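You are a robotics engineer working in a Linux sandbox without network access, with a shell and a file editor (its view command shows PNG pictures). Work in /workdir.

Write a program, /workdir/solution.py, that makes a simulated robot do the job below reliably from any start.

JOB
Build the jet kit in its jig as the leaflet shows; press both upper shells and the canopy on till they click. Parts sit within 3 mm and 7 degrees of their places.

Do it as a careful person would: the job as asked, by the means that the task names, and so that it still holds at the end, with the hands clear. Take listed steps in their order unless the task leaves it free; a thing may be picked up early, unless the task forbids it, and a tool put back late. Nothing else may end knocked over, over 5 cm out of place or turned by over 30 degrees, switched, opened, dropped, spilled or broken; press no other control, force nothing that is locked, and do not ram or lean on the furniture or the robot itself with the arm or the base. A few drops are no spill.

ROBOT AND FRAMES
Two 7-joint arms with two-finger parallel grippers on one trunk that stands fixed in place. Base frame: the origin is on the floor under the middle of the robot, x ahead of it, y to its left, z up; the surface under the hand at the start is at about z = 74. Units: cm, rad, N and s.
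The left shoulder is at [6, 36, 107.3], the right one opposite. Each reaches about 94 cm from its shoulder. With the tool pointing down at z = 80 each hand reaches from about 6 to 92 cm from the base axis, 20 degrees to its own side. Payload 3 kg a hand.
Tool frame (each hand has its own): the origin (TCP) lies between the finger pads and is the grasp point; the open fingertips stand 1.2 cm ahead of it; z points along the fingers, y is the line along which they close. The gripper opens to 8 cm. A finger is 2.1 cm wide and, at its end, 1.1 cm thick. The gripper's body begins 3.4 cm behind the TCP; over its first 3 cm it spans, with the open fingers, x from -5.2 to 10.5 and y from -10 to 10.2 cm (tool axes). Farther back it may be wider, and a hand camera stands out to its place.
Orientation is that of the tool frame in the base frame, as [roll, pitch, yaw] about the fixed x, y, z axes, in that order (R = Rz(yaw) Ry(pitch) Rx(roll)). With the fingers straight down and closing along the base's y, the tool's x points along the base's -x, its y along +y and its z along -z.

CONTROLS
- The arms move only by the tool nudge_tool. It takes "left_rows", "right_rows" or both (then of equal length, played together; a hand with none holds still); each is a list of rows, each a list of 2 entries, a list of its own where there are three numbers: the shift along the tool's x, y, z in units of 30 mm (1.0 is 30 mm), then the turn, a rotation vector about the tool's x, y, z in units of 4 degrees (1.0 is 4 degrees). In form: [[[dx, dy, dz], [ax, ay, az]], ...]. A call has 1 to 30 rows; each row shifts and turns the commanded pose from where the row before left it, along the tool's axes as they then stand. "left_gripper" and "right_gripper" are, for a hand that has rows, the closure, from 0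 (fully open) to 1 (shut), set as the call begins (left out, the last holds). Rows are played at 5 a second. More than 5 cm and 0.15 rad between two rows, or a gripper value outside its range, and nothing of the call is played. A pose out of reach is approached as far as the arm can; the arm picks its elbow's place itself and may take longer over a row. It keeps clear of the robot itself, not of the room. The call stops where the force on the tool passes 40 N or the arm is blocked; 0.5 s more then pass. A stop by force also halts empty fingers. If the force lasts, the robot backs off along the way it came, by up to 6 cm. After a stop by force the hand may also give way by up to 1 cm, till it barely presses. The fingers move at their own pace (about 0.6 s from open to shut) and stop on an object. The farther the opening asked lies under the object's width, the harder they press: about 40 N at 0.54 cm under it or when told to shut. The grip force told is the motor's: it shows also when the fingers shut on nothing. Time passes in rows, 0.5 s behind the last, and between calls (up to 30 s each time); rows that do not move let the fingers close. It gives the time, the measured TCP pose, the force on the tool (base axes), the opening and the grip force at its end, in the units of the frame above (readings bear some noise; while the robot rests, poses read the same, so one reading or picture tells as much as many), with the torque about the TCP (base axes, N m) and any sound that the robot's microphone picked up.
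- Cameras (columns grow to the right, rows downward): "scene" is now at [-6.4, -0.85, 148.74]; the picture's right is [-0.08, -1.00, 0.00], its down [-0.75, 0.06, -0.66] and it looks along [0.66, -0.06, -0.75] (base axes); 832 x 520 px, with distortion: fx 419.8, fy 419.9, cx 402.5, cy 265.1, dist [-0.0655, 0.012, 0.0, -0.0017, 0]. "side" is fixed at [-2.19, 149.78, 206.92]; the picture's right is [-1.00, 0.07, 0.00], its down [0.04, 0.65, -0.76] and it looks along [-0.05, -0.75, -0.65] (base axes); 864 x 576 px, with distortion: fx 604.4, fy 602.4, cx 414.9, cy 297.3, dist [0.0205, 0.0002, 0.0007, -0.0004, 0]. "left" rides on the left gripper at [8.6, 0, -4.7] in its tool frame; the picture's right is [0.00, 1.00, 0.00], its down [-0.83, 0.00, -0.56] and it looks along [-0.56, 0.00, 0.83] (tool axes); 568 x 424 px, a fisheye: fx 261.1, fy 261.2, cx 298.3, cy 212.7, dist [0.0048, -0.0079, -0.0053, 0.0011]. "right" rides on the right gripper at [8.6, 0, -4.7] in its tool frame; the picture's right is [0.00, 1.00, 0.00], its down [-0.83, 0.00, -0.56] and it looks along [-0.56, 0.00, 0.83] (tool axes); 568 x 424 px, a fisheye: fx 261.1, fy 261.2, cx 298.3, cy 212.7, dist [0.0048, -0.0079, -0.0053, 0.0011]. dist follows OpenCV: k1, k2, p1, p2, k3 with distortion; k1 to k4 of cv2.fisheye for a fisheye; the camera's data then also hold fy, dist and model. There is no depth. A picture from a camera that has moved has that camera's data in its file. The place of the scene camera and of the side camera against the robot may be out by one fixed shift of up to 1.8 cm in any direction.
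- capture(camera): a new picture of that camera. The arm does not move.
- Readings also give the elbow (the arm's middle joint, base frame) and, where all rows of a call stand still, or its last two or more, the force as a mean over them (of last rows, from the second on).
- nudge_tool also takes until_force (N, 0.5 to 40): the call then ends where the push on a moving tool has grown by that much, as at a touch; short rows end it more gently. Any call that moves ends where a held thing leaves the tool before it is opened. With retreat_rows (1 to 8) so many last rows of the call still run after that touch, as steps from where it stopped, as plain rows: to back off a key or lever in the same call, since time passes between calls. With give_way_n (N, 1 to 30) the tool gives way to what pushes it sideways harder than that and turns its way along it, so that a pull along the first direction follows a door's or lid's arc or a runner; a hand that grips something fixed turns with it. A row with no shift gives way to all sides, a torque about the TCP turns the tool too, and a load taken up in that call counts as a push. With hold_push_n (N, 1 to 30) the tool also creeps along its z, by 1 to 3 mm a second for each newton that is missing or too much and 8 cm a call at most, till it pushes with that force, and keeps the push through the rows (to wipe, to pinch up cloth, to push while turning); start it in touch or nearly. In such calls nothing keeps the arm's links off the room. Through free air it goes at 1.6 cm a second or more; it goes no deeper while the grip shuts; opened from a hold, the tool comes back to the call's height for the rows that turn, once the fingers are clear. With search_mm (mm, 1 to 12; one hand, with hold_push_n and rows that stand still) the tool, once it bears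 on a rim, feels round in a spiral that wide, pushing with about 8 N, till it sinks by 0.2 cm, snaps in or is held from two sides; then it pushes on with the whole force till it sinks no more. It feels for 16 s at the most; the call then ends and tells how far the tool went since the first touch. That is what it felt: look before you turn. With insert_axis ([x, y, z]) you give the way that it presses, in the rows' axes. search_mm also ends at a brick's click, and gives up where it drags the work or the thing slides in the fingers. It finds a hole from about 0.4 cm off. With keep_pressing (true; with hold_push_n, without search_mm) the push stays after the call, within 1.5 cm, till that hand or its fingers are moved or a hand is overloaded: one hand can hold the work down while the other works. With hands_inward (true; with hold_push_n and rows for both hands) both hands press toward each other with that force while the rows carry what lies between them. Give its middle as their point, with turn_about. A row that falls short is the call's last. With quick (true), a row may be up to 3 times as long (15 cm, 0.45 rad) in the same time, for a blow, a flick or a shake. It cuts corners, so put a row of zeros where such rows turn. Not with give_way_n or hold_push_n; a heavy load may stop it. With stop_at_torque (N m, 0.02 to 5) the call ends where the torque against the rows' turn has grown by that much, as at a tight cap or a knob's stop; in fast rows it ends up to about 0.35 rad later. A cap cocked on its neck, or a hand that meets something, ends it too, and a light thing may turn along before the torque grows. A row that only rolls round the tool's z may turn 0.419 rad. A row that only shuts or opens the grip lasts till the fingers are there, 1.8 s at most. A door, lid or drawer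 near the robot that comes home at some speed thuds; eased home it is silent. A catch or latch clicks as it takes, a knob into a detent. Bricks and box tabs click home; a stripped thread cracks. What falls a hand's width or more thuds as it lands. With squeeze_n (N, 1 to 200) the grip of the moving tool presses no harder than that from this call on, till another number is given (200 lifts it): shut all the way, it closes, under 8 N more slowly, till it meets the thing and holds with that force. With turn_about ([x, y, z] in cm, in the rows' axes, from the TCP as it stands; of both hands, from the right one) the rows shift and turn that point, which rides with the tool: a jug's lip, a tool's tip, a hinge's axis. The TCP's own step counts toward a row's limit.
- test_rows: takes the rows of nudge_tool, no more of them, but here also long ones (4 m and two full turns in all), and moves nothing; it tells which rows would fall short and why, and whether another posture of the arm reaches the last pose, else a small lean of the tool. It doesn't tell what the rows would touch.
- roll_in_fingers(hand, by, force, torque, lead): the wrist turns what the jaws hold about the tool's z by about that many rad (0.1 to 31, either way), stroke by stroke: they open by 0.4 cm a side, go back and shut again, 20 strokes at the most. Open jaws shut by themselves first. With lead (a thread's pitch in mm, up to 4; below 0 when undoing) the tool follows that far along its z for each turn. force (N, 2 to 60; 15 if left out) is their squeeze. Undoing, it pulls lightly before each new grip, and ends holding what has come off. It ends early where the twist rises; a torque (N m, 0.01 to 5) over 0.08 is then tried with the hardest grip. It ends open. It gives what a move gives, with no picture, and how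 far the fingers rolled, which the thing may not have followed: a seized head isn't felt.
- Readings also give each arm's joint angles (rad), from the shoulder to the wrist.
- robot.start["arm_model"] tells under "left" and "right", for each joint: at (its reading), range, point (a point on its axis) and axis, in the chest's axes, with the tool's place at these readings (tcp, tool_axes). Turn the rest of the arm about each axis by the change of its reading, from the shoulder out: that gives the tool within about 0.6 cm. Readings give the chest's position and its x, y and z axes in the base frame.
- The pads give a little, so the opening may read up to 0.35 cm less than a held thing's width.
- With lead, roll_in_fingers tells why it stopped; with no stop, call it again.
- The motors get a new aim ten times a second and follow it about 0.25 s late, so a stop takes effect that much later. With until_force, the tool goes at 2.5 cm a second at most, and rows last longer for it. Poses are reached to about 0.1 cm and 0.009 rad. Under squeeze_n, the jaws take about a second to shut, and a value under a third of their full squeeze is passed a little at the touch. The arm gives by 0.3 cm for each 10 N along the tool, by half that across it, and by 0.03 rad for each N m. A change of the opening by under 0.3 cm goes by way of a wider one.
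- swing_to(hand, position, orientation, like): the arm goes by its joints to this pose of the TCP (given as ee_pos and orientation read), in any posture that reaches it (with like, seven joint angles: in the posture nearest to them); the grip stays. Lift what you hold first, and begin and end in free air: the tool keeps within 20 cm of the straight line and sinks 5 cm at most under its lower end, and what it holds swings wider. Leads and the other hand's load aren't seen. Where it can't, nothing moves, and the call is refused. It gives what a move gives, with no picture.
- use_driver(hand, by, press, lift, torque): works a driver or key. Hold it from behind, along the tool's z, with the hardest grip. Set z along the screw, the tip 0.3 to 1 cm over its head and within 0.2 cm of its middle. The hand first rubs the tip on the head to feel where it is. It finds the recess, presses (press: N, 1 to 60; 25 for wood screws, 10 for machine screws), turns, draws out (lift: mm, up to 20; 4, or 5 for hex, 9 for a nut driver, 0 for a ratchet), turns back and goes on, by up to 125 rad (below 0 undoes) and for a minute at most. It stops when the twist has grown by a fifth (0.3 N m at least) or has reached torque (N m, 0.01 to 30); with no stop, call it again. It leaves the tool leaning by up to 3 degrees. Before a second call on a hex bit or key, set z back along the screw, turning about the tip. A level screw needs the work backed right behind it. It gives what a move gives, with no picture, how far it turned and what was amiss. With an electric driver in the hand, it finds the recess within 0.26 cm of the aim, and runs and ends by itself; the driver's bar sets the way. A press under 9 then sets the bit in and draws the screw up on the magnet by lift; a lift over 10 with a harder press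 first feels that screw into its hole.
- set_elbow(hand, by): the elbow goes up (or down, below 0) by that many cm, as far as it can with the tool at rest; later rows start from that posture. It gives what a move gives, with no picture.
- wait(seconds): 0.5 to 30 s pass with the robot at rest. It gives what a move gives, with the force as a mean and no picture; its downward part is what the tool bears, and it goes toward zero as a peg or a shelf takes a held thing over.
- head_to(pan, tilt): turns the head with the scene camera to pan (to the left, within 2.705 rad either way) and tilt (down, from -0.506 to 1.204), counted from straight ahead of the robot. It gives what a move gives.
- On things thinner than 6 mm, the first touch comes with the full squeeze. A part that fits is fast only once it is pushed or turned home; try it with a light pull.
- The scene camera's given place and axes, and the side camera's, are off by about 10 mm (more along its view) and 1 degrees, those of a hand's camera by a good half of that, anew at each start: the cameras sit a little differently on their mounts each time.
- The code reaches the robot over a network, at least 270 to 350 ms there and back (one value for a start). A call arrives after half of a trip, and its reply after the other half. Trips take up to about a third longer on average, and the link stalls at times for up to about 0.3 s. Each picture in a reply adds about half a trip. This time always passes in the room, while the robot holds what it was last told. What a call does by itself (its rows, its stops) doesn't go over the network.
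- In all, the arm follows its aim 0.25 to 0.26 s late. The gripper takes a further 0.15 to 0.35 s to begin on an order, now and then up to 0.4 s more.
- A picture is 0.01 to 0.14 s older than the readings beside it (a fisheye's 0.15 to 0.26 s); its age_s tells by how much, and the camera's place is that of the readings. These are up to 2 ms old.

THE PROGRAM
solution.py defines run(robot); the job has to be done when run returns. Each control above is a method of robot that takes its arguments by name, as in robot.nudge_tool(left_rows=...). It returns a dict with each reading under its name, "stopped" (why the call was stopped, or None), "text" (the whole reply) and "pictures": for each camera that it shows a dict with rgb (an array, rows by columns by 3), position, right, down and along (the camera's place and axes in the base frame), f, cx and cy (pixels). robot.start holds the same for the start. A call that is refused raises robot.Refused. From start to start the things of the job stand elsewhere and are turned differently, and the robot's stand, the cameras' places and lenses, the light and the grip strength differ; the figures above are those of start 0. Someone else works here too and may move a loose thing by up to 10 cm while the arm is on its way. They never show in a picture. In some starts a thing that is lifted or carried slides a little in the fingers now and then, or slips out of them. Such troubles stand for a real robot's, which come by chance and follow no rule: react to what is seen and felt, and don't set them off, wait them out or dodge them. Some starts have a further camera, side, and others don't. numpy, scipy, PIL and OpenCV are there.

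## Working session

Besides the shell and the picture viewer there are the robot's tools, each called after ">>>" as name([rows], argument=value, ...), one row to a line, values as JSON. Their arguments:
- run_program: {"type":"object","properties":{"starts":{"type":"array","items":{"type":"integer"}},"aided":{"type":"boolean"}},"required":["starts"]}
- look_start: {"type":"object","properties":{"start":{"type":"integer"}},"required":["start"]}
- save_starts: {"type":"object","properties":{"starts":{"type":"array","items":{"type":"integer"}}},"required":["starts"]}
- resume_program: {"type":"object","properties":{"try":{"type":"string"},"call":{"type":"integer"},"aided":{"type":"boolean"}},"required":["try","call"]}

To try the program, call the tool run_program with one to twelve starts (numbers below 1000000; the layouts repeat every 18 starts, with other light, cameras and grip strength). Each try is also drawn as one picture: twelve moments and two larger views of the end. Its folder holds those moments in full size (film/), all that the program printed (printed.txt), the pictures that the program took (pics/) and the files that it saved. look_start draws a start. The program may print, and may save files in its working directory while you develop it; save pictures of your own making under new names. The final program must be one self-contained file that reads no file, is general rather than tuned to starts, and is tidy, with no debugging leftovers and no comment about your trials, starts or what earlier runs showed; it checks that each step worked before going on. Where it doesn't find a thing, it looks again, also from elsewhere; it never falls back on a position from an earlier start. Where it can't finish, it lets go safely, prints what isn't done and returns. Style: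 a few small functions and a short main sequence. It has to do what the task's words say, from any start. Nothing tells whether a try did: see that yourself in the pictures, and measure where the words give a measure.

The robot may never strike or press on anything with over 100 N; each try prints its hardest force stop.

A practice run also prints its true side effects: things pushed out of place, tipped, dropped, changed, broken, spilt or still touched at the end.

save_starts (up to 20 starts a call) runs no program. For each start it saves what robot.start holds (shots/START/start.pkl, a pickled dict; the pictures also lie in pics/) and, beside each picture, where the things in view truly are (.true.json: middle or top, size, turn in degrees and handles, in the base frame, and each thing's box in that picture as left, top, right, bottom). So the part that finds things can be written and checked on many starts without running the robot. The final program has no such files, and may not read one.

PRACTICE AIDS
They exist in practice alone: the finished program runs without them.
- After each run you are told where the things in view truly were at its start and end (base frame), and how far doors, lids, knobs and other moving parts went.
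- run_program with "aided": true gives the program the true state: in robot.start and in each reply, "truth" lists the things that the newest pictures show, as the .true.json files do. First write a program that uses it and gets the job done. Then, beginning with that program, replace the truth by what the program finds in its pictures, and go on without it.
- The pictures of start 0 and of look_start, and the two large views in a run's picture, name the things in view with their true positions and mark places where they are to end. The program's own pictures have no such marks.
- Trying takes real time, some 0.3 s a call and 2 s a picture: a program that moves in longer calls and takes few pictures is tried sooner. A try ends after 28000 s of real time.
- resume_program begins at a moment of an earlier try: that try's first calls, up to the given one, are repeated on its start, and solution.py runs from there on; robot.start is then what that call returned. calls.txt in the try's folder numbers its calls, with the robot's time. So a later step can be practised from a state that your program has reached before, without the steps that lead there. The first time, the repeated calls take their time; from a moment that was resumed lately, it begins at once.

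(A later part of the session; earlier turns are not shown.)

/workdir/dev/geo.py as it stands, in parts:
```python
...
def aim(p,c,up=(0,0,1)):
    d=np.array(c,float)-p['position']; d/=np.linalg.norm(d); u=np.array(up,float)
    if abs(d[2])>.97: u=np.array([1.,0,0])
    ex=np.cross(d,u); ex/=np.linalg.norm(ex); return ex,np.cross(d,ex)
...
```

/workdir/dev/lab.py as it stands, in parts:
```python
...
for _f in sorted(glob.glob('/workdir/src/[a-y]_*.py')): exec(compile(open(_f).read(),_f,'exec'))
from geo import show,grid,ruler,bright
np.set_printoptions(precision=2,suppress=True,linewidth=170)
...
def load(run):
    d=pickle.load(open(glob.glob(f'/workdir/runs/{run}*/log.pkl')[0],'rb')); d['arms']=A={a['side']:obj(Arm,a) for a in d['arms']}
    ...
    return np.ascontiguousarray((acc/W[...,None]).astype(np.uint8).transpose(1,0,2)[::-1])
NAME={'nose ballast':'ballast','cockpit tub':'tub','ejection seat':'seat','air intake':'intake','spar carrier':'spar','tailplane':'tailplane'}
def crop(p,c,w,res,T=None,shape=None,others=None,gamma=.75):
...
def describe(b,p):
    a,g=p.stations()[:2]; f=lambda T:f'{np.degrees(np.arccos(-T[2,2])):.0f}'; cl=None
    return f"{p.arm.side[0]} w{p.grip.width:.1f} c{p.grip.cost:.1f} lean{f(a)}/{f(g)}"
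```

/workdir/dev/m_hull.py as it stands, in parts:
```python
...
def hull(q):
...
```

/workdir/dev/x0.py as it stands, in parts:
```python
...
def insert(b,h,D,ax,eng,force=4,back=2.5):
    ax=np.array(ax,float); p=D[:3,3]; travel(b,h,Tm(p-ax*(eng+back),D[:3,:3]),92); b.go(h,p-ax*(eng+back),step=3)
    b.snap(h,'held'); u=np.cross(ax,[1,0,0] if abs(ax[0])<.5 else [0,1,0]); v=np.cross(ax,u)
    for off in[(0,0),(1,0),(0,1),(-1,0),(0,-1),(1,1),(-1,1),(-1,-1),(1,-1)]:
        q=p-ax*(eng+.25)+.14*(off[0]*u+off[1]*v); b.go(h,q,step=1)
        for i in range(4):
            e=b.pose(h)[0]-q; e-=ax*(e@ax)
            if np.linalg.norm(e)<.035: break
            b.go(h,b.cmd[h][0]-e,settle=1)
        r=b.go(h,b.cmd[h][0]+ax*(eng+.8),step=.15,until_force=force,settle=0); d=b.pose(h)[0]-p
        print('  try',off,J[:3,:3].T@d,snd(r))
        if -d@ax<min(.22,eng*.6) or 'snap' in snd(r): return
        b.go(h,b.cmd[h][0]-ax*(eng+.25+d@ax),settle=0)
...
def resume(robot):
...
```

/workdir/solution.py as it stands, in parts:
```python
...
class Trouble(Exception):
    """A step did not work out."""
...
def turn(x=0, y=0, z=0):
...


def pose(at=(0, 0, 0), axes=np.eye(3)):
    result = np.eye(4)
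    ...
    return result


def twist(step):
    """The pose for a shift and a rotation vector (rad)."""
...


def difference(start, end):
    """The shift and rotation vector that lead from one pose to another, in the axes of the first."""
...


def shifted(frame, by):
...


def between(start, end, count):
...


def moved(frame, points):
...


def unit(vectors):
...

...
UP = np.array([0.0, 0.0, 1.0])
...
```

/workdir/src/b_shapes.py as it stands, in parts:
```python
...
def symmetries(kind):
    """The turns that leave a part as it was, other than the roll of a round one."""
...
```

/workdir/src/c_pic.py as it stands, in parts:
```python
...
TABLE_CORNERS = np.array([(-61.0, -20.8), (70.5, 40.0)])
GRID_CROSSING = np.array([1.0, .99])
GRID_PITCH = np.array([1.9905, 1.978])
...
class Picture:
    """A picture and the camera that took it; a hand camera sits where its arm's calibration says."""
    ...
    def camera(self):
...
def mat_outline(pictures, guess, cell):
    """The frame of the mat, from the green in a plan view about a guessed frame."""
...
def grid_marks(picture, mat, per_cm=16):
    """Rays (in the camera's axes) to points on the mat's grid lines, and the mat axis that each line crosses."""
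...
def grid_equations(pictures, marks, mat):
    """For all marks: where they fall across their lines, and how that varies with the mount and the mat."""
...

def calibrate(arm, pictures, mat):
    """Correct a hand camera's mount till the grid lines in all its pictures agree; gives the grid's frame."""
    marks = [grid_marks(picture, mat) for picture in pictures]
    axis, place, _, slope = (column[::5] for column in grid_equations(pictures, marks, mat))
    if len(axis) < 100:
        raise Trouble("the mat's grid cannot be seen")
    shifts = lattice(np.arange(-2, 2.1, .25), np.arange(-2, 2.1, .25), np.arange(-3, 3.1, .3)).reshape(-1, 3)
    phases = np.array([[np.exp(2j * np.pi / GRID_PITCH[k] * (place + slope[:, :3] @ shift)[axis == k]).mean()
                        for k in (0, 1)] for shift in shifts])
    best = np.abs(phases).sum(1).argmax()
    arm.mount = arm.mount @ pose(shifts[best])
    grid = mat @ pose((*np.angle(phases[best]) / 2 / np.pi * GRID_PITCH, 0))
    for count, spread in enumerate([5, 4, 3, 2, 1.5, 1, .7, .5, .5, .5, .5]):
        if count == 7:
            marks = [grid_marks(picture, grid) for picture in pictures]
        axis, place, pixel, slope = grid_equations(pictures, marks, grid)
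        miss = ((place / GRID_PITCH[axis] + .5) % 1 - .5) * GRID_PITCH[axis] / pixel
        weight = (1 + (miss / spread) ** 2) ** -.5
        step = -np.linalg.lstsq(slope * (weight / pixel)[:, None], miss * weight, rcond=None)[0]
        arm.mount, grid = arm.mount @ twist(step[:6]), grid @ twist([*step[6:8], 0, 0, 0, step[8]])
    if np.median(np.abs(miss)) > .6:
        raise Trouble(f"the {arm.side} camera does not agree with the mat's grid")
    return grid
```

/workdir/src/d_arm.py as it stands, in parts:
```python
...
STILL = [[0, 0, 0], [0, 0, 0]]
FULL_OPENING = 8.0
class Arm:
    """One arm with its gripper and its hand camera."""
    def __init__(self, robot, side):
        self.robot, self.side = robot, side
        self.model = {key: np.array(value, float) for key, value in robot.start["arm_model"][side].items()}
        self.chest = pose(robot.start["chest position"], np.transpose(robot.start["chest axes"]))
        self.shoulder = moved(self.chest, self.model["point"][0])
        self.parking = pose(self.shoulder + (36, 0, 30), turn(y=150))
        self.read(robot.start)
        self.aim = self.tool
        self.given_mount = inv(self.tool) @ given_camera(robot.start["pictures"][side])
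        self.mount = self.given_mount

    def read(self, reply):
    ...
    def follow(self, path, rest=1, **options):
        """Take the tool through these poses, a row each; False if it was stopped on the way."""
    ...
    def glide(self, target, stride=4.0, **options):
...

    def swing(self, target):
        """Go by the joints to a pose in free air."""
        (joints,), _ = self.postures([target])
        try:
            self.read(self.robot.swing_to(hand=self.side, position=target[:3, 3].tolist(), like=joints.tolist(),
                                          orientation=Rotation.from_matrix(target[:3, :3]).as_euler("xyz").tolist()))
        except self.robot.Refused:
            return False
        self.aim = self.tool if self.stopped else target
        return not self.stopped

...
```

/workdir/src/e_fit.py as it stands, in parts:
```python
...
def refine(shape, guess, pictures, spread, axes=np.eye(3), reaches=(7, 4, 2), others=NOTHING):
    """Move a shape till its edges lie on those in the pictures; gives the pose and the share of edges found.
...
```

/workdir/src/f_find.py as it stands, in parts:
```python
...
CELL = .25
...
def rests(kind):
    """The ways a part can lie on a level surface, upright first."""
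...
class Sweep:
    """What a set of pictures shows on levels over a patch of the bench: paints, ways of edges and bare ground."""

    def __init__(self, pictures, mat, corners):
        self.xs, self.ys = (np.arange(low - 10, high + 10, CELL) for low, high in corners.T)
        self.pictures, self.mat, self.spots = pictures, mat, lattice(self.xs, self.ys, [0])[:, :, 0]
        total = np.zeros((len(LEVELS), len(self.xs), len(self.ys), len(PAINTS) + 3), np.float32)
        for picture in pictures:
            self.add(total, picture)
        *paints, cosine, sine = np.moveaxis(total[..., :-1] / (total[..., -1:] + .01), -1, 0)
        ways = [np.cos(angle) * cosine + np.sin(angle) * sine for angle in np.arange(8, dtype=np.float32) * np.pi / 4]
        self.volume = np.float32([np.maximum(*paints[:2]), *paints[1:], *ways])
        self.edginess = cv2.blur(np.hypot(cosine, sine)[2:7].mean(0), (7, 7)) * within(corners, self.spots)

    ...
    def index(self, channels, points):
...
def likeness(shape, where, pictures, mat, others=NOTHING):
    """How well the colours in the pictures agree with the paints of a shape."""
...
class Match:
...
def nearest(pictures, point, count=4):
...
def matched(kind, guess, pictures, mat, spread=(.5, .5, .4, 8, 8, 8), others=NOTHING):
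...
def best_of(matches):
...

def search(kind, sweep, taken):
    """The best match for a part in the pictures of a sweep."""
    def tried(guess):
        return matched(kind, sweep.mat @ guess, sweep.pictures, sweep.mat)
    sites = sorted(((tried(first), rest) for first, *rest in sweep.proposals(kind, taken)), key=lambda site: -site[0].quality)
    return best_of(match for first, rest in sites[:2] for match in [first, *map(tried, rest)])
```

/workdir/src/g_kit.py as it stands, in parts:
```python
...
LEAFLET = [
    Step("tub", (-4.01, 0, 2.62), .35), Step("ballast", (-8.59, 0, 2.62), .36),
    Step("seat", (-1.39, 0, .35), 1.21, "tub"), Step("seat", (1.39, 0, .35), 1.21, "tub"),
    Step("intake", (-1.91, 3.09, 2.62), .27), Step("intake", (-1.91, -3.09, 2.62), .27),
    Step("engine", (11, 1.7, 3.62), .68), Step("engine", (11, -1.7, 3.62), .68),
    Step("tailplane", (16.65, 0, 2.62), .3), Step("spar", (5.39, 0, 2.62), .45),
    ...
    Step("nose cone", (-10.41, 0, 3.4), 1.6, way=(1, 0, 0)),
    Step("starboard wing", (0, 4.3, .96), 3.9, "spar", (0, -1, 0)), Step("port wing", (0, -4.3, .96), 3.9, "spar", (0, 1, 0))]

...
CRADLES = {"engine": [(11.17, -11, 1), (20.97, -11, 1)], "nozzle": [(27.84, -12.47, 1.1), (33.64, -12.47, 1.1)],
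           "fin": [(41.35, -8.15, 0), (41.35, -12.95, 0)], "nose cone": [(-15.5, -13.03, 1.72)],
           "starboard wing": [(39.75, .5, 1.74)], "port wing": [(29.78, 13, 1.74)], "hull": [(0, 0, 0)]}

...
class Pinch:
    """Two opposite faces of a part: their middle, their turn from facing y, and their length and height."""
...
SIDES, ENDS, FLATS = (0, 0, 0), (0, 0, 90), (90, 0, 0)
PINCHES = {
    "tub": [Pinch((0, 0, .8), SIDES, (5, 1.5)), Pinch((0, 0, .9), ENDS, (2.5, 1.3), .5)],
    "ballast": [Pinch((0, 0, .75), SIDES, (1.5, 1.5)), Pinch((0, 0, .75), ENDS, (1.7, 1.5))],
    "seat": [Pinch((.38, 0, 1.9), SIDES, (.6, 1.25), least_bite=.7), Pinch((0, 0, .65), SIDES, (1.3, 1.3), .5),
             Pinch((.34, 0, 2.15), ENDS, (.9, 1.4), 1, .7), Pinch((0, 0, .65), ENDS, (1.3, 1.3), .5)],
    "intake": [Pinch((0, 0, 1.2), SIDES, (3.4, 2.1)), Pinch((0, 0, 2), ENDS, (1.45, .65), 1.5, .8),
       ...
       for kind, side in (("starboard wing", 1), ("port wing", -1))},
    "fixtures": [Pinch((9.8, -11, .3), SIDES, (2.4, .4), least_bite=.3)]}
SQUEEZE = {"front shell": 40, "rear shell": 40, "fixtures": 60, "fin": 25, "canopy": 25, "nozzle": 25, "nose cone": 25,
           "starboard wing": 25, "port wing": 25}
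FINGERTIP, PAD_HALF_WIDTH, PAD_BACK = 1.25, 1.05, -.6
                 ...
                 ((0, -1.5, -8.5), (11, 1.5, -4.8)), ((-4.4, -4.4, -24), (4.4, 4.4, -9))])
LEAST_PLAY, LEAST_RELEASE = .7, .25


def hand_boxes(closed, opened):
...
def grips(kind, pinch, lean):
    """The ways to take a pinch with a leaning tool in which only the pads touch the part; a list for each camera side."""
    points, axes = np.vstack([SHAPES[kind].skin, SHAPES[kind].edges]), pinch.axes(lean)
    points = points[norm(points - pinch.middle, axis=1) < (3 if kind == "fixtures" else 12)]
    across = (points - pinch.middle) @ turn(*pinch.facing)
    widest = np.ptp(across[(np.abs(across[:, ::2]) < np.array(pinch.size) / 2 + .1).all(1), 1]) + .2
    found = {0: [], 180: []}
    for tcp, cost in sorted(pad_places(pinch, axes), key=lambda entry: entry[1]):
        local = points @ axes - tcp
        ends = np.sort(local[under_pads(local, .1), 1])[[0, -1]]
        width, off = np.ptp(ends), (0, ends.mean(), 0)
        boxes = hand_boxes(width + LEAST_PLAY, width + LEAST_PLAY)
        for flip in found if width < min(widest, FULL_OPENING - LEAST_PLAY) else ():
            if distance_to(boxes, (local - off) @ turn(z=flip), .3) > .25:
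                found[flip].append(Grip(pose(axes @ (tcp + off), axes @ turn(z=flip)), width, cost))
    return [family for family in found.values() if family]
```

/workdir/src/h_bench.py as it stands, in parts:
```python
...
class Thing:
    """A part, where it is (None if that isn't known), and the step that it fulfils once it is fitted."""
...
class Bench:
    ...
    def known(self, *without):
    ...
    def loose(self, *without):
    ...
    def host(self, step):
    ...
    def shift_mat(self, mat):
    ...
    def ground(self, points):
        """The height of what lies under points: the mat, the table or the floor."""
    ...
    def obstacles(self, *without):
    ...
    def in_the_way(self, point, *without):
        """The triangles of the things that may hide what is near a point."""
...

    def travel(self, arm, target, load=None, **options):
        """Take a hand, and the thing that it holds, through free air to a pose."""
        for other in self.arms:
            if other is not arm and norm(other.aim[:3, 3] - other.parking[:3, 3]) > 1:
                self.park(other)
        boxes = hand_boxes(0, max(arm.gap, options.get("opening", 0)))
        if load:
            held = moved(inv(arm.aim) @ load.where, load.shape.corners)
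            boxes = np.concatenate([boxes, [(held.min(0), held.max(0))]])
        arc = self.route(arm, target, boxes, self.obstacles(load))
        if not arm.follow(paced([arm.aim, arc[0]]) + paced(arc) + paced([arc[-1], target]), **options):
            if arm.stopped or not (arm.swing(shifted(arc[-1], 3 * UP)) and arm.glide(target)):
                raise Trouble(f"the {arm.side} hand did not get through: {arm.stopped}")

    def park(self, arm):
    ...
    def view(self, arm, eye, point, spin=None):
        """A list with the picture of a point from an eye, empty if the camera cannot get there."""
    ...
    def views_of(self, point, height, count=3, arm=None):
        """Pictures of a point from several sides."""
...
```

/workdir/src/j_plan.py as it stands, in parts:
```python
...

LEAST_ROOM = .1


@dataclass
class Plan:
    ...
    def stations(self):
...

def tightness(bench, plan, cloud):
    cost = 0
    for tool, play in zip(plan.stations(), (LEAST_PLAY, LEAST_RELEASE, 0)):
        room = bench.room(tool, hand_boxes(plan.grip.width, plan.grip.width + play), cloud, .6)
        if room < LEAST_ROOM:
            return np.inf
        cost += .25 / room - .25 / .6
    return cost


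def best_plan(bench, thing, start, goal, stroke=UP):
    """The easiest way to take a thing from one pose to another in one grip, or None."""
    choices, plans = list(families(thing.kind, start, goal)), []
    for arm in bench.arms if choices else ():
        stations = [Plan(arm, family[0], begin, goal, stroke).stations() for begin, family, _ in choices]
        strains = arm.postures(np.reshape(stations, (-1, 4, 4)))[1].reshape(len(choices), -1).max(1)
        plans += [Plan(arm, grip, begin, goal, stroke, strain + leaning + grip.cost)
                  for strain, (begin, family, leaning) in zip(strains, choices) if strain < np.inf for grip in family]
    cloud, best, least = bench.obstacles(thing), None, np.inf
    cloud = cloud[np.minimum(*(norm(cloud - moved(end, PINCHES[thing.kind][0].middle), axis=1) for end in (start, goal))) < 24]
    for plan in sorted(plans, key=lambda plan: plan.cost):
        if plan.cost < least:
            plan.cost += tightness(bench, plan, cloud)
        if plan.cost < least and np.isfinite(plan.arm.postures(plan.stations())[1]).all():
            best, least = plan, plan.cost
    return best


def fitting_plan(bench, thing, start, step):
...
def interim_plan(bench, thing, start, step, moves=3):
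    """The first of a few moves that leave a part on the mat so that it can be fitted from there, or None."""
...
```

```bash
cd /workdir; python3 - <<'E'
p='/workdir/src/g_kit.py'; s=open(p).read()
s=s.replace('''    "fixtures": [Pinch((9.8, -11, .3), SIDES, (2.4, .4), least_bite=.3)]}''','''    "hull": [Pinch((5.39, 0, 2.88), SIDES, (2.4, .4), least_bite=.28)]}''')
s=s.replace('"fixtures": 60','"hull": 50').replace('(3 if kind == "fixtures" else 12)','(3 if kind == "hull" else 12)')
s=s.replace("LEAST_PLAY, LEAST_RELEASE = .7, .25\n","LEAST_PLAY = .7\n")
open(p,'w').write(s)
p='/workdir/src/j_plan.py'; s=open(p).read()
a=s.index("def tightness("); b=s.index("def best_plan(")
s=s[:a]+'''def tightness(bench, plan, clouds):
    """A cost for the lack of room round the hand at both ends of a plan; infinite where it does not fit."""
    (taken, left, begun, *_), width, cost = plan.stations(), plan.grip.width, 0
    for tool, cloud, play, least in ((left, clouds[1], 0, .08), (taken, clouds[0], LEAST_PLAY, .12), (begun, clouds[1], 0, .1),
                                     (left, clouds[1], LEAST_PLAY, 0)):
        room = bench.room(tool, hand_boxes(width, width + play), cloud, .6)
        if room < least:
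            return np.inf
        cost += .2 / (room + .05) - .2 / .65
    return cost


'''+s[b:]
s=s.replace('''    cloud = cloud[np.minimum(*(norm(cloud - moved(end, PINCHES[thing.kind][0].middle), axis=1) for end in (start, goal))) < 24]
''','''    offsets = [cloud - moved(end, PINCHES[thing.kind][0].middle) for end in (start, goal)]
    clouds = [cloud[(norm(offset, axis=1) < 20) & (offset[:, 2] > -2.5 - norm(offset, axis=1) / 3)] for offset in offsets]
''').replace("tightness(bench, plan, cloud)\n","tightness(bench, plan, clouds)\n").replace("LEAST_ROOM = .1\n\n\n","")
open(p,'w').write(s)
p='/workdir/src/f_find.py'; s=open(p).read()
s=s.replace('''    def __init__(self, pictures, mat, corners):
        self.xs, self.ys = (np.arange(low - 10, high + 10, CELL) for low, high in corners.T)''','''    def __init__(self, pictures, mat, corners, margin=11):
        corners = np.clip(corners, *TABLE_CORNERS)
        self.xs, self.ys = (np.arange(low - margin, high + margin, CELL) for low, high in corners.T)''')
open(p,'w').write(s)
p='/workdir/src/d_arm.py'; s=open(p).read()
s=s.replace('''        self.aim = self.tool
''','''        self.aim, self.load, self.held = self.tool, None, None
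''',1)
s=s.replace('''    def swing(self''','''    def home_in(self, target, radius=0.0):
        """Take the tool to a pose close by, and work off what the joints fall short."""
        self.glide(target, stride=1.5)
        for _ in range(4):
            error = difference(self.tool, target)
            if self.stopped or norm(error[:3]) + radius * norm(error[3:]) < .05 + .004 * radius or norm(error[:3]) > .7:
                break
            self.follow([self.aim @ twist(error)])
        if self.stopped or norm(difference(self.tool, target)[:3]) > .4:
            raise Trouble(f"the {self.side} hand cannot get to its place")

    def feel(self, shift, force, stride=.15):
        """Move by a shift till something resists with that force; True if something did."""
        self.glide(shifted(self.aim, shift), stride, rest=0, until_force=force)
        return bool(self.stopped)

    def set_fingers(self, opening, **options):
        self.play([STILL] * 3, opening, **options)

    def swing(self''')
open(p,'w').write(s)
p='/workdir/src/h_bench.py'; s=open(p).read()
s=s.replace('''    def travel(self, arm, target, load=None, **options):''','''    def travel(self, arm, target, **options):''')
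s=s.replace('''        if load:
            held = moved(inv(arm.aim) @ load.where, load.shape.corners)
''','''        if arm.load:
            held = moved(arm.held, arm.load.shape.corners)
''').replace("self.obstacles(load))","self.obstacles(arm.load))")
open(p,'w').write(s)
E
cat > src/i_look.py <<'E'


# ---------------------------------------------------------------- looking

PRESENT = .22
WHOLE_BENCH = np.array([(-58, -21), (62, 27.0)])


def glimpse_mat(bench):
    """A first idea of where the mat is, from the head's camera."""
    for arm in bench.arms:
        bench.park(arm)
    for pan, tilt in ((0, .85), (.3, .85), (-.3, .85), (0, 1.1), (0, .6)):
        bench.robot.head_to(pan=pan, tilt=tilt)
        mat = mat_outline([Picture(bench.robot.capture(camera="scene")["pictures"]["scene"])], bench.mat, .4)
        if mat is not None:
            return mat
    raise Trouble("the cutting mat is not in sight")


def fly_over(bench, arm, height=23):
    """Pictures of an arm's half of the bench, with the camera turned differently for each."""
    columns, way = ((-44, -27, -10), -1) if arm.side == "left" else ((41, 24, 7), 1)
    spots = [(x, y, 0) for y, order in ((-15, 1), (0, -1), (15, 1)) for x in columns[::order]]
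    return [picture for count, spot in enumerate(moved(bench.table, spots))
            for picture in bench.view(arm, spot + height * UP, spot, way * (26 * count - 30))]


def on_grid(grid, rough):
    """The mat's frame from a frame on any crossing of its grid and a rough idea of it."""
    lines = (moved(inv(grid), rough[:3, 3])[:2] + GRID_CROSSING) / GRID_PITCH
    return grid @ pose((*lines.round() * GRID_PITCH - GRID_CROSSING, 0))


def survey(bench):
    """Calibrate the hand cameras, and find the mat, the hull and the parts."""
    bench.mat = bench.table = glimpse_mat(bench)
    pictures = []
    for arm in bench.arms:
        own = fly_over(bench, arm)
        grid, pictures = calibrate(arm, own, bench.mat), pictures + own
    rough = mat_outline(pictures, bench.mat, .3)
    bench.mat = bench.table = bench.fixtures.where = on_grid(grid, bench.mat if rough is None else rough)
    bench.hull.where = refine(SHAPES["hull"], bench.mat, nearest(pictures, bench.mat[:3, 3], 6), (.2, .2, .02, .1, .1, 1))[0]
    for kind, places in CRADLES.items():
        for thing, at in zip([thing for thing in bench.parts if thing.kind == kind], places):
            match = matched(kind, bench.mat @ pose(at), pictures, bench.mat)
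            thing.where = match.where if match.quality > PRESENT else None
    sweep = Sweep(pictures, bench.mat, WHOLE_BENCH)
    for thing in sorted(bench.parts, key=lambda thing: -thing.shape.radius):
        if thing.where is None:
            match = search(thing.kind, sweep, taken(bench, thing))
            thing.where = match.where if match.quality > PRESENT else None


def taken(bench, thing, *spots):
    return moved(inv(bench.mat), np.vstack([other.cloud for other in bench.known(thing)] + list(spots)))


def follow_mat(bench, pictures):
    """Take up a small shift of the mat from the grid in some pictures."""
    grid = bench.mat @ pose((*GRID_CROSSING, 0))
    for _ in range(2):
        marks = [grid_marks(picture, grid) for picture in pictures]
        for spread in (12, 6, 3, 1.5, .7):
            axis, place, pixel, slope = grid_equations(pictures, marks, grid)
            if min(np.bincount(axis, minlength=2)) < 30:
                return
            step = grid_step(axis, place, pixel, slope[:, 6:], spread)[0]
            grid = grid @ twist([*step[:2], 0, 0, 0, step[2]])
    bench.shift_mat(grid @ pose((*-GRID_CROSSING, 0)))


def rested(bench, kind, where, pictures, others):
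    """A measured pose made level where the part plainly lies flat on the ground or in its cradle."""
    shape, centre = SHAPES[kind], moved(where, SHAPES[kind].centre)
    if kind in ROUND and abs(where[2, 0]) < .7:
        where = where @ pose(axes=turn(x=-np.degrees(np.arctan2(where[2, 1], where[2, 2]))))
    rest = max(rests(kind), key=lambda rest: rest[2, :3] @ where[2, :3])
    tilt = Rotation.align_vectors([UP], [where[:3, :3] @ rest[2, :3]])[0]
    level = pose(centre, tilt.as_matrix()) @ pose(-centre) @ where
    cradled = [bench.mat[2, 3] + at[2] for at in CRADLES.get(kind, ()) if norm(moved(bench.mat, at) - where[:3, 3]) < .8]
    rise = cradled[0] - level[2, 3] if cradled else bench.ground(centre) - moved(level, shape.corners)[:, 2].min()
    if tilt.magnitude() * shape.radius > .2 + .01 * shape.radius or abs(rise) > .25:
        return where
    return refine(shape, shifted(level, rise * UP), pictures, (.2, .2, .005, .05, .05, 3), reaches=(3, 2), others=others)[0]


def close_look(bench, thing, guess):
    """The pose of a loose part that may lie near a guess, from close by; None if it is not there."""
    thing.where, centre = guess, moved(guess, thing.shape.centre)
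    pictures = bench.views_of(centre, max(12, 1.7 * thing.shape.radius))
    others = bench.in_the_way(centre, thing)
    match = matched(thing.kind, guess, pictures, bench.mat, others=others)
    if pictures and (thing.kind not in CRADLES or match.quality < PRESENT):
        patch = moved(inv(bench.mat), centre)[:2] + [[-1.5], [1.5]]
        sweep = Sweep(pictures, bench.mat, patch, thing.shape.radius + 2)
        match = best_of([match, search(thing.kind, sweep, taken(bench, thing), others)])
    note("close", thing.kind, match)
    return rested(bench, thing.kind, match.where, pictures, others) if match.quality > PRESENT else None


def guesses(bench, thing):
    """Where a part may be: where it was last, then what a look round that spot and over the whole bench suggests."""
    last, tried = thing.where, []
    if last is not None:
        yield last
    for reach in (13, None, None) if last is not None else (None, None):
        thing.where = None
        if reach:
            centre = np.r_[moved(last, thing.shape.centre)[:2], bench.mat[2, 3]]
            pictures, patch = bench.views_of(centre, 21, 4), moved(inv(bench.mat), centre)[:2] + [[-reach], [reach]]
        else:
            pictures, patch = [p for arm in bench.arms for p in fly_over(bench, arm, 21 + len(tried))], WHOLE_BENCH
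        sweep = Sweep(pictures, bench.mat, patch)
        for _ in range(2):
            match = search(thing.kind, sweep, taken(bench, thing, *tried))
            note("wide", thing.kind, match)
            if match.quality < .7 * PRESENT:
                break
            yield match.where
            tried.append(moved(match.where, thing.shape.cloud))


def locate(bench, thing):
    """Measure a loose part, wherever it has got to."""
    for guess in guesses(bench, thing):
        thing.where = close_look(bench, thing, guess)
        if thing.where is not None:
            return
    raise Trouble(f"the {thing.kind} is nowhere to be seen")


def measure_held(bench, arm, picture):
    """Find how the part sits in the fingers, also after it has slid in them."""
    thing, tool = arm.load, picture.tool

    def fitted(slide, spread):
        where, support = refine(thing.shape, tool @ twist(slide) @ arm.held, [picture], spread, tool[:3, :3])
        return Match(where, support * likeness(thing.shape, where, [picture], bench.mat))
    match = fitted(np.zeros(6), (.12, .05, .06, 1.5, 2, 1.5))
    slides = itertools.product((-.5, 0, .5), [0], (0, .5), [0], (-.2, 0, .2), [0])
    slid = best_of(fitted(np.array(slide), (.3, .05, .3, 1.5, 8, 1.5)) for slide in slides)
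    note("held", thing.kind, match, slid, difference(arm.held, inv(tool) @ match.where), difference(arm.held, inv(tool) @ slid.where))
    if slid.quality > 1.25 * match.quality + .03:
        match = slid
    if match.quality < .5 * PRESENT:
        raise Trouble(f"the {thing.kind} does not sit in the fingers as it should")
    thing.where, arm.held = match.where, inv(tool) @ match.where


def measure_fitted(bench, thing, pictures, spread):
    """Refine the pose of the hull or a part on it; gives the share of its edges that were found."""
    thing.where, support = refine(thing.shape, thing.where, pictures, spread, bench.mat[:3, :3],
                                  others=bench.in_the_way(thing.centre, thing))
    return support


def misfit(bench, thing, step):
    """How far (cm) and how much turned (degrees) a part is from the place of a step."""
    place = bench.place(step)
    thing.where = min((thing.where @ same for same in symmetries(thing.kind)), key=lambda where: norm(where - place))
    middle = pose(PINCHES[thing.kind][0].middle if "wing" in thing.kind else thing.shape.centre)
    error = difference(place @ middle, thing.where @ middle)
    note("misfit", thing.kind, error)
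    return norm(error[:3]), np.degrees(norm(error[4:] if thing.kind in ROUND else error[3:]))


def sits_in_place(bench, thing, step):
    """Look at a part from several sides and tell whether it sits where a step puts it."""
    thing.where = bench.place(step)
    pictures = bench.views_of(thing.centre, max(12, 1.5 * thing.shape.radius))
    follow_mat(bench, pictures)
    measure_fitted(bench, bench.host(step), pictures, (.1, .1, .01, .1, .1, .5))
    place, others = bench.place(step), bench.in_the_way(thing.centre, thing)
    seated = matched(thing.kind, place, pictures, bench.mat, (.2, .2, .2, 3, 3, 3), others)
    proud = [matched(thing.kind, place @ pose(-np.array(step.way) * out), pictures, bench.mat, others=others)
             for out in np.arange(.4, step.depth + .4, .5)]
    note("sits", thing.kind, seated, best_of(proud))
    match = seated if seated.quality > .85 * best_of(proud).quality else best_of(proud)
    thing.where = match.where
    distance, angle = misfit(bench, thing, step)
    return match.quality > .5 * PRESENT and distance < .27 and angle < 6
E
cat > src/k_act.py <<'E'


# ---------------------------------------------------------------- handling parts

def widest_opening(bench, thing, tool, width, plays):
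    """The widest of some openings for which the fingers have room."""
    cloud = bench.obstacles(thing)
    rooms = [bench.room(tool, hand_boxes(width, width + play), cloud, .35) for play in plays]
    return min(width + plays[int(np.argmax(np.array(rooms) > rooms[-1] - .03))], FULL_OPENING)


def grasp(bench, thing, plan):
    """Bring the open fingers round a thing and close them on it."""
    arm, width, tool = plan.arm, plan.grip.width, plan.start @ plan.grip.tool
    opening = widest_opening(bench, thing, tool, width, (2, 1.5, 1.1, LEAST_PLAY))
    depth = FINGERTIP - moved(inv(tool), thing.cloud[norm(thing.cloud - tool[:3, 3], axis=1) < 4])[:, 2].min() + .5
    bench.travel(arm, tool @ pose((0, 0, -depth - 1.5)), opening=opening)
    arm.home_in(tool @ pose((0, 0, -depth)))
    if arm.feel(tool[:3, 2] * depth, 5, .3) and (tool - arm.tool)[:3, 3] @ tool[:3, 2] > .25:
        raise Trouble(f"the fingers met something on their way round the {thing.kind}")
    if not arm.stopped:
        arm.home_in(tool)
    arm.set_fingers(0, squeeze_n=SQUEEZE.get(thing.kind, 15))
    note("gap", thing.kind, round(arm.gap - width, 2), arm.force, difference(tool, arm.tool))
    if not max(width - (1 if thing.kind == "canopy" else .5), .12) < arm.gap < width + .3:
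        arm.set_fingers(opening)
        raise Trouble(f"the fingers did not close on the {thing.kind}")


def pick(bench, thing, plan):
    """Take a part up, and measure it in the fingers."""
    arm = plan.arm
    grasp(bench, thing, plan)
    error = difference(plan.start @ plan.grip.tool, arm.tool) * (1, 0, 1, 0, 1, 0)
    arm.load, arm.held = thing, inv(plan.grip.tool @ twist(error))
    out = -plan.start[:3, :3] @ thing.step.way * (thing.step.depth + .5) if thing.step else 0
    thing.step, lifted = None, shifted(arm.aim, out)
    if not arm.follow(between(arm.aim, lifted, 8) * bool(np.any(out)) + between(lifted, shifted(lifted, 3 * UP), 4)):
        raise Trouble(f"the {thing.kind} did not come up: {arm.stopped}")
    measure_held(bench, arm, arm.picture())


def release(bench, arm):
    """Open the fingers as far as there is room, and draw the hand clear."""
    thing, width = arm.load, arm.gap
    thing.where, arm.load = arm.tool @ arm.held, None
    arm.set_fingers(widest_opening(bench, thing, arm.tool, width + .1, (1.4, .9, .6, .35)))
    raised = shifted(arm.aim, 1.2 * UP)
    arm.follow(between(arm.aim, raised, 3) + between(raised, raised @ pose((0, 0, -3)), 3))


def put_down(bench, arm, goal):
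    """Carry the held part to a pose, lower it till it touches, and let it go."""
    bench.travel(arm, shifted(goal, 1.2 * UP) @ inv(arm.held))
    if not arm.feel(-2 * UP, 2, .12):
        raise Trouble(f"the {arm.load.kind} found nothing to stand on")
    release(bench, arm)


def rub(arm, way, size):
    """Press lightly along a way and rub in a figure of eight, so that a part that stands on a rim slips in."""
    axis = arm.aim[:3, :3].T @ way
    first = unit(np.cross(axis, (.6, .8, 0) if abs(axis[2]) > .5 else (0, 0, 1)))
    turns = np.linspace(0, 2 * np.pi, 21)[1:, None]
    path = size * (np.sin(2 * turns) * first + np.sin(turns) * np.cross(axis, first))
    arm.follow([arm.aim @ pose(point) for point in path], rest=0, hold_push_n=4, insert_axis=axis.tolist())
    arm.aim = arm.tool


def ease_in(arm, step, place):
    """Feel the held part into its place; a shell or the canopy is pressed till it clicks."""
    way, goal, clicked = place[:3, :3] @ step.way, place @ inv(arm.held), False

    def short():
        return (goal - arm.tool)[:3, 3] @ way
    arm.home_in(shifted(goal, -way * (step.depth + .3)), arm.load.shape.radius)
    for size in (.15, .15, .25, .25, .35, .45, .55):
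        arm.feel(way * (short() + .5), 3)
        note("touch", step.kind, difference(place, arm.tool @ arm.held), arm.heard, arm.force)
        if step.clicks and "snap" not in arm.heard and short() < .33:
            arm.feel(way * .9, 12, .1)
            note("press", step.kind, difference(place, arm.tool @ arm.held), arm.heard, arm.force)
        if "snap" in arm.heard or (not step.clicks and short() < min(.2, .45 * step.depth)):
            return
        rub(arm, way, size)
        note("rub", size, difference(place, arm.tool @ arm.held), arm.heard, arm.force)
        if "snap" in arm.heard:
            return
    arm.glide(shifted(goal, -way * (step.depth + 1)), .5)
    raise Trouble(f"the {step.kind} does not go in")


def insert(bench, plan, step):
    """Carry the held part to its place, measure both once more, put it in and let go."""
    arm = plan.arm
    bench.travel(arm, shifted(plan.goal, plan.stroke + .5 * UP) @ inv(arm.held))
    picture = arm.picture()
    measure_held(bench, arm, picture)
    before = bench.place(step)
    support = measure_fitted(bench, bench.host(step), [picture], (.08, .08, .005, .05, .05, .3))
    note("host", support, difference(before, bench.place(step)))
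    ease_in(arm, step, bench.place(step))
    release(bench, arm)


def recover(bench):
    """After a mishap: put back what a hand still holds, and lift the hands clear."""
    for arm in bench.arms:
        if arm.load:
            arm.load.where = arm.tool @ arm.held
            arm.load = None
        if arm.tool[2, 3] < bench.mat[2, 3] + 12:
            arm.set_fingers(min(arm.gap + .8, FULL_OPENING))
            arm.glide(arm.aim @ pose((0, 0, -4)), 1)
E
cat > src/m_main.py <<'E'


# ---------------------------------------------------------------- the job

def move(bench, thing, plan):
    pick(bench, thing, plan)
    put_down(bench, plan.arm, plan.goal)


def set_aside(bench, thing):
    """Move a loose part to an open place on the mat."""
    locate(bench, thing)
    plan = interim_plan(bench, thing, thing.where, next(step for step in LEAFLET if step.kind == thing.kind))
    if plan is None:
        pull_mat(bench, f"the {thing.kind} cannot be moved out of the way")
    else:
        move(bench, thing, plan)


def make_way(bench, step):
    """Move loose parts from under and beside the places that are filled from a step on; True if there were none."""
    if step.kind not in ("tailplane", "spar"):
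        return True
    outline = KDTree(moved(bench.place(step), SHAPES[step.kind].cloud)[:, :2])
    blocking = [thing for thing in bench.loose() if thing.kind != step.kind and outline.query(thing.cloud[:, :2])[0].min() < .4]
    if blocking:
        set_aside(bench, blocking[0])
    return not blocking


def pull_mat(bench, reason):
    raise Trouble(reason)


def attempt(bench, thing, step):
    """One move toward fitting a part; True once it is seen to sit in its place."""
    if not make_way(bench, step):
        return False
    locate(bench, thing)
    plan = fitting_plan(bench, thing, thing.where, step)
    if plan is None:
        plan = interim_plan(bench, thing, thing.where, step)
        if plan is None:
            pull_mat(bench, f"no grip takes the {thing.kind} to its place")
        else:
            note("via", plan)
            move(bench, thing, plan)
        return False
    note("plan", plan)
    pick(bench, thing, plan)
    insert(bench, plan, step)
    return sits_in_place(bench, thing, step)


def fit(bench, step):
    thing = next(thing for thing in bench.parts if thing.kind == step.kind and not thing.step)
    for _ in range(8):
        try:
            if attempt(bench, thing, step):
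                thing.step = step
                return
        except Trouble as trouble:
            print(f"Trying again: {trouble}.")
            recover(bench)
    raise Trouble(f"the {step.kind} could not be fitted")


def run(robot):
    bench = Bench(robot)
    try:
        survey(bench)
        for step in LEAFLET:
            fit(bench, step)
    except Trouble as trouble:
        missing = [thing.kind for thing in bench.parts if not thing.step]
        print(f"Stopped: {trouble}. Not fitted: {', '.join(missing) or 'nothing'}.")
    for arm in bench.arms:
        bench.park(arm)
E
python3 - <<'E'
p='/workdir/src/c_pic.py'; s=open(p).read()
a=s.index("        miss = ((place / GRID_PITCH"); b=s.index("        arm.mount, grid = arm.mount @ twist")
s=s[:a]+"        step, miss = grid_step(axis, place, pixel, slope, spread)\n"+s[b:]
s=s.replace("        axis, place, pixel, slope = grid_equations(pictures, marks, grid)\n        step, miss = grid_step(axis, place, pixel, slope, spread)","        step, miss = grid_step(*grid_equations(pictures, marks, grid), spread)")
s=s.replace("if np.median(np.abs(miss)) > .6:","if miss > .6:")
s=s.replace('''def calibrate(''','''def grid_step(axis, place, pixel, slope, spread):
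    """The change that brings the marks onto their nearest lines, and how many pixels they now miss them by."""
    miss = ((place / GRID_PITCH[axis] + .5) % 1 - .5) * GRID_PITCH[axis] / pixel
    weight = (1 + (miss / spread) ** 2) ** -.5
    return -np.linalg.lstsq(slope * (weight / pixel)[:, None], miss * weight, rcond=None)[0], np.median(np.abs(miss))


def calibrate(''')
open(p,'w').write(s)
p='/workdir/src/f_find.py'; s=open(p).read()
s=s.replace("def search(kind, sweep, taken):","def search(kind, sweep, taken, others=NOTHING):").replace("sweep.pictures, sweep.mat)\n    sites","sweep.pictures, sweep.mat, others=others)\n    sites")
open(p,'w').write(s)
p='/workdir/src/g_kit.py'; s=open(p).read()
s=s.replace(', "hull": [(0, 0, 0)]}','}')
open(p,'w').write(s)
E
cat > dev/debug.py <<'E'


# ---- development only
import pickle, time, os
np.set_printoptions(precision=2, suppress=True, linewidth=200)
DBG = dict(calls=0, pics=0, truth=None, bench=None, t=0)
def fmt(x):
    if isinstance(x, Match): return f"q{x.quality:.2f}"
    if isinstance(x, Plan):
        a, g = x.stations()[:2]; f = lambda T: f"{np.degrees(np.arccos(-T[2,2])):.0f}"
        return f"{x.arm.side} w{x.grip.width:.1f} tcp{x.grip.tool[:3,3]} lean{f(a)}/{f(g)} c{x.cost:.1f} from{moved(inv(DBG['bench'].mat),x.start[:3,3]).round(1)}"
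    if isinstance(x, np.ndarray) and x.shape == (6,): return "[" + " ".join(f"{v:.2f}" for v in x[:3]) + "|" + " ".join(f"{v:.1f}" for v in np.degrees(x[3:])) + "]"
    if isinstance(x, np.ndarray) and x.shape == (3,): return "(" + " ".join(f"{v:.1f}" for v in x) + ")"
    if isinstance(x, float): return f"{x:.2f}"
    return str(x)
def note(*a): print(f"{DBG['calls']}", *map(fmt, a), flush=True)
class Spy:
    def __init__(s, r): s.r = r; s.start = r.start; s.Refused = r.Refused
    def __getattr__(s, n):
        f = getattr(s.r, n)
        def g(**k):
            r = f(**k); DBG['calls'] += 1
            if n == 'capture': DBG['pics'] += 1
            if r.get('truth'): DBG['truth'] = r['truth']
            t = r['text']
            if 'heard' in t and 'snap' not in t: note('HEARD', [l for l in t.splitlines() if 'heard' in l])
            if r.get('stopped') and 'until_force' not in k: note('STOP', n, r['stopped'], t.split('time_s')[0][:300])
            return r
        return g
def freeze(b):
    arms = [{k: v for k, v in vars(a).items() if k not in ('robot', 'load')} for a in b.arms]
    th = lambda t: (t.kind, t.where, LEAFLET.index(t.step) if t.step else None)
    return dict(arms=arms, mat=b.mat, table=b.table, things=[th(t) for t in [b.fixtures, b.hull, *b.parts]], calls=DBG['calls'])
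def thaw(robot, d):
    b = Bench.__new__(Bench); b.robot = robot; b.arms = []
    for a in d['arms']:
        o = Arm.__new__(Arm); o.__dict__.update(a, robot=robot, load=None); b.arms.append(o)
    b.mat, b.table = d['mat'], d['table']
    b.fixtures, b.hull, *b.parts = [Thing(k, w, None if i is None else LEAFLET[i]) for k, w, i in d['things']]
    DBG['calls'] = d['calls']; return b
_fit, _survey, _run, _Bench, _sits, _picture = fit, survey, run, Bench, sits_in_place, Arm.picture
TRUE = {'nose ballast': 'ballast', 'cockpit tub': 'tub', 'ejection seat': 'seat', 'air intake': 'intake', 'spar carrier': 'spar', 'jet engine': 'engine',
        'exhaust nozzle': 'nozzle', 'tail fin': 'fin', 'starboard kit wing': 'starboard wing', 'port kit wing': 'port wing'}
def true_offset(thing):
    c = moved(thing.where, (thing.shape.corners.min(0) + thing.shape.corners.max(0)) / 2)
    T = [t for t in DBG['truth'] or [] if TRUE.get(t['name'], t['name']) == thing.kind]
    if not T: return ''
    t = min(T, key=lambda t: norm(np.array(t['centre']) - c)); b = DBG['bench']
    return f"true-est {b.mat[:3,:3].T @ (np.array(t['centre']) - c)} yaw{t['yaw']} tilt{t['tilt']}"
def picture(arm):
    p = _picture(arm); b = DBG['bench']
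    pickle.dump(dict(pic={k: v for k, v in vars(p).items() if k not in ('arm',)}, side=arm.side, state=freeze(b), held=arm.held, load=arm.load and b.parts.index(arm.load)), open(f"p{DBG['calls']:04d}.pkl", 'wb'))
    return p
Arm.picture = picture
def sits_in_place(b, thing, step):
    ok = _sits(b, thing, step); note('=>', 'OK' if ok else 'NOT', step.kind, true_offset(thing), f"cpu{time.process_time():.0f} real{time.time()-DBG['t']:.0f}"); return ok
def fit(b, step):
    i = LEAFLET.index(step)
    if any(t.step is step for t in b.parts): return
    if i >= STOP_AT: raise Trouble('dev stop')
    pickle.dump(freeze(b), open(f's{i:02d}.pkl', 'wb')); note('---', i, step.kind); _fit(b, step)
def survey(b):
    if RESUME: return
    _survey(b); note('mat', b.mat[:3, 3].round(2).tolist(), difference(b.mat, b.hull.where), 'missing', [t.kind for t in b.parts if t.where is None])
def run(robot):
    global Bench
    DBG['t'] = time.time(); robot = Spy(robot)
    b = DBG['bench'] = thaw(robot, pickle.load(open(RESUME, 'rb'))) if RESUME else _Bench(robot)
    Bench = lambda r: b
    try: _run(robot)
    finally: note('end', f"pics{DBG['pics']} cpu{time.process_time():.0f} real{time.time()-DBG['t']:.0f}")
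E
sed -i 's/b = Bench.__new__(Bench)/b = _Bench.__new__(_Bench)/' dev/debug.py
cat > mk.sh <<'E'
#!/bin/bash
# mk.sh [stop_at] [resume.pkl]
cd /workdir; cat src/[a-z]_*.py dev/debug.py > solution.py; echo "STOP_AT, RESUME = ${1:-99}, '${2:-}'" >> solution.py; python3 -c "import ast;ast.parse(open('solution.py').read())"
E
chmod +x mk.sh; ./mk.sh 6; sed -i "s#^from geo import#def note(*a): pass\nfrom geo import#" dev/lab.py
```

```text
(no output)
```

>>> run_program(starts=[0], aided=true)

```text
start 0: the program crashed; ended at 585 s after 266 calls; force stops 0; side effects: none; picture: runs/023_start0/film.png
truly, at the start (base frame, cm): nose ballast middle [56.5, 39.0, 74.7], turned -143.0 degrees; cockpit tub middle [46.5, -14.3, 75.0], turned 83.0 degrees; ejection seat middle [47.3, 2.3, 75.5], turned -3.0 degrees; ejection seat middle [47.2, -8.3, 75.5], turned -111.0 degrees; air intake middle [64.4, 16.6, 76.1], turned -160.0 degrees; jet engine middle [54.5, -11.2, 76.0], turned -180.0 degrees; exhaust nozzle middle [53.0, -29.1, 76.1], turned 18.0 degrees; port kit wing middle [72.8, -31.0, 76.7], turned -90.0 degrees; tail fin middle [52.5, -41.9, 77.9], turned -90.0 degrees; air intake middle [57.7, 7.2, 76.1], turned -148.0 degrees; jet engine middle [54.5, -21.0, 76.0], turned -180.0 degrees; exhaust nozzle middle [53.0, -34.9, 76.1], turned 18.0 degrees; starboard kit wing middle [71.7, -41.0, 76.7], turned -90.0 degrees; tail fin middle [57.3, -41.9, 77.9], turned -90.0 degrees; spar carrier middle [72.7, 22.0, 76.2], turned -90.0 degrees; tailplane middle [71.9, 35.8, 75.9], turned -151.0 degrees
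truly, at the end (base frame, cm): nose ballast middle [65.6, 8.5, 78.3], turned 90.0 degrees; cockpit tub middle [65.6, 4.0, 78.6], turned -90.0 degrees; ejection seat middle [47.3, 2.3, 75.5], turned -3.0 degrees; ejection seat middle [65.6, 5.3, 79.5], turned -90.0 degrees; air intake middle [64.4, 16.6, 76.1], turned -160.0 degrees; jet engine middle [54.5, -11.2, 76.0], turned -180.0 degrees; exhaust nozzle middle [53.0, -29.1, 76.1], turned 18.0 degrees; port kit wing middle [72.8, -31.0, 76.7], turned -90.0 degrees; tail fin middle [52.5, -41.9, 77.9], turned -90.0 degrees; air intake middle [57.7, 7.2, 76.1], turned -148.0 degrees; jet engine middle [54.5, -21.0, 76.0], turned -180.0 degrees; exhaust nozzle middle [53.0, -34.9, 76.1], turned 18.0 degrees; starboard kit wing middle [71.7, -41.0, 76.7], turned -90.0 degrees; tail fin middle [57.3, -41.9, 77.9], turned -90.0 degrees; spar carrier middle [72.7, 22.0, 76.2], turned -90.0 degrees; tailplane middle [71.9, 35.8, 75.9], turned -151.0 degrees
ight w1.4 tcp[0.38 0.   2.83] lean0/2 c2.1 from[  8.2 -18.3  -1. ]
133 gap seat -0.04 (-0.4 0.2 -0.3) [0.02 0.00 -0.02|0.1 0.0 -0.1]
135 held seat q0.53 q0.60 [-0.20 -0.06 0.06|-0.7 0.7 -0.3] [-0.31 -0.06 0.06|-0.7 8.9 -0.2]
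137 held seat q0.46 q0.46 [0.03 0.02 -0.01|0.2 -0.1 0.0] [0.15 0.00 -0.05|-0.0 -12.4 -0.2]
137 host 0.27 [0.01 0.14 0.00|0.0 -0.0 0.1]
143 touch seat [0.01 0.10 0.82|0.2 -0.2 0.1]  (0.0 0.1 1.1)
144 rub 0.15 [-0.04 0.04 0.65|0.2 0.0 0.2]  (-0.3 -0.1 3.5)
145 touch seat [-0.07 0.05 0.68|0.2 -0.1 0.2]  (0.7 0.2 2.0)
146 rub 0.15 [0.08 0.09 0.48|0.2 0.0 0.1]  (0.3 0.0 4.2)
147 touch seat [0.06 0.15 0.48|0.1 -0.1 0.2]  (0.0 -0.5 1.6)
148 rub 0.25 [0.03 -0.04 0.21|0.0 -0.1 0.3]  (-3.6 -1.5 4.3)
149 touch seat [-0.01 -0.05 0.20|0.1 -0.1 0.2]  (-1.6 0.5 0.9)
157 sits seat q0.31 q0.24
157 misfit seat [0.16 -0.04 -0.02|-1.3 -0.6 -1.3]
157 => OK seat true-est [-0.05  0.05 -0.05] yaw-90.0 tilt0 cpu113 real327
157 --- 3 seat
197 wide seat q0.20
205 close seat q0.33
Trying again: no grip takes the seat to its place.
213 close seat q0.29
Trying again: no grip takes the seat to its place.
221 close seat q0.28
Trying again: no grip takes the seat to its place.
229 close seat q0.29
Trying again: no grip takes the seat to its place.
237 close seat q0.29
Trying again: no grip takes the seat to its place.
245 close seat q0.29
Trying again: no grip takes the seat to its place.
253 close seat q0.29
Trying again: no grip takes the seat to its place.
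261 close seat q0.31
Trying again: no grip takes the seat to its place.
Stopped: the seat could not be fitted. Not fitted: seat, intake, intake, engine, engine, tailplane, spar, front shell, rear shell, fin, fin, canopy, nozzle, nozzle, nose cone, starboard wing, port wing.
266 end pics85 cpu155 real510
Traceback (most recent call last):
  File "solution.py", line 1802, in run
    try: _run(robot)
         ~~~~^^^^^^^
  File "solution.py", line 1732, in run
    bench.park(arm)
    ~~~~~~~~~~^^^^^
  File "solution.py", line 1191, in park
    arm.follow(paced([arm.aim, arc[0]]) + paced(arc[:30]))
    ~~~~~~~~~~^^^^^^^^^^^^^^^^^^^^^^^^^^^^^^^^^^^^^^^^^^^^
  File "solution.py", line 646, in follow
    lag = difference(path[-1], self.tool)
                     ~~~~^^^^
IndexError: list index out of range
```

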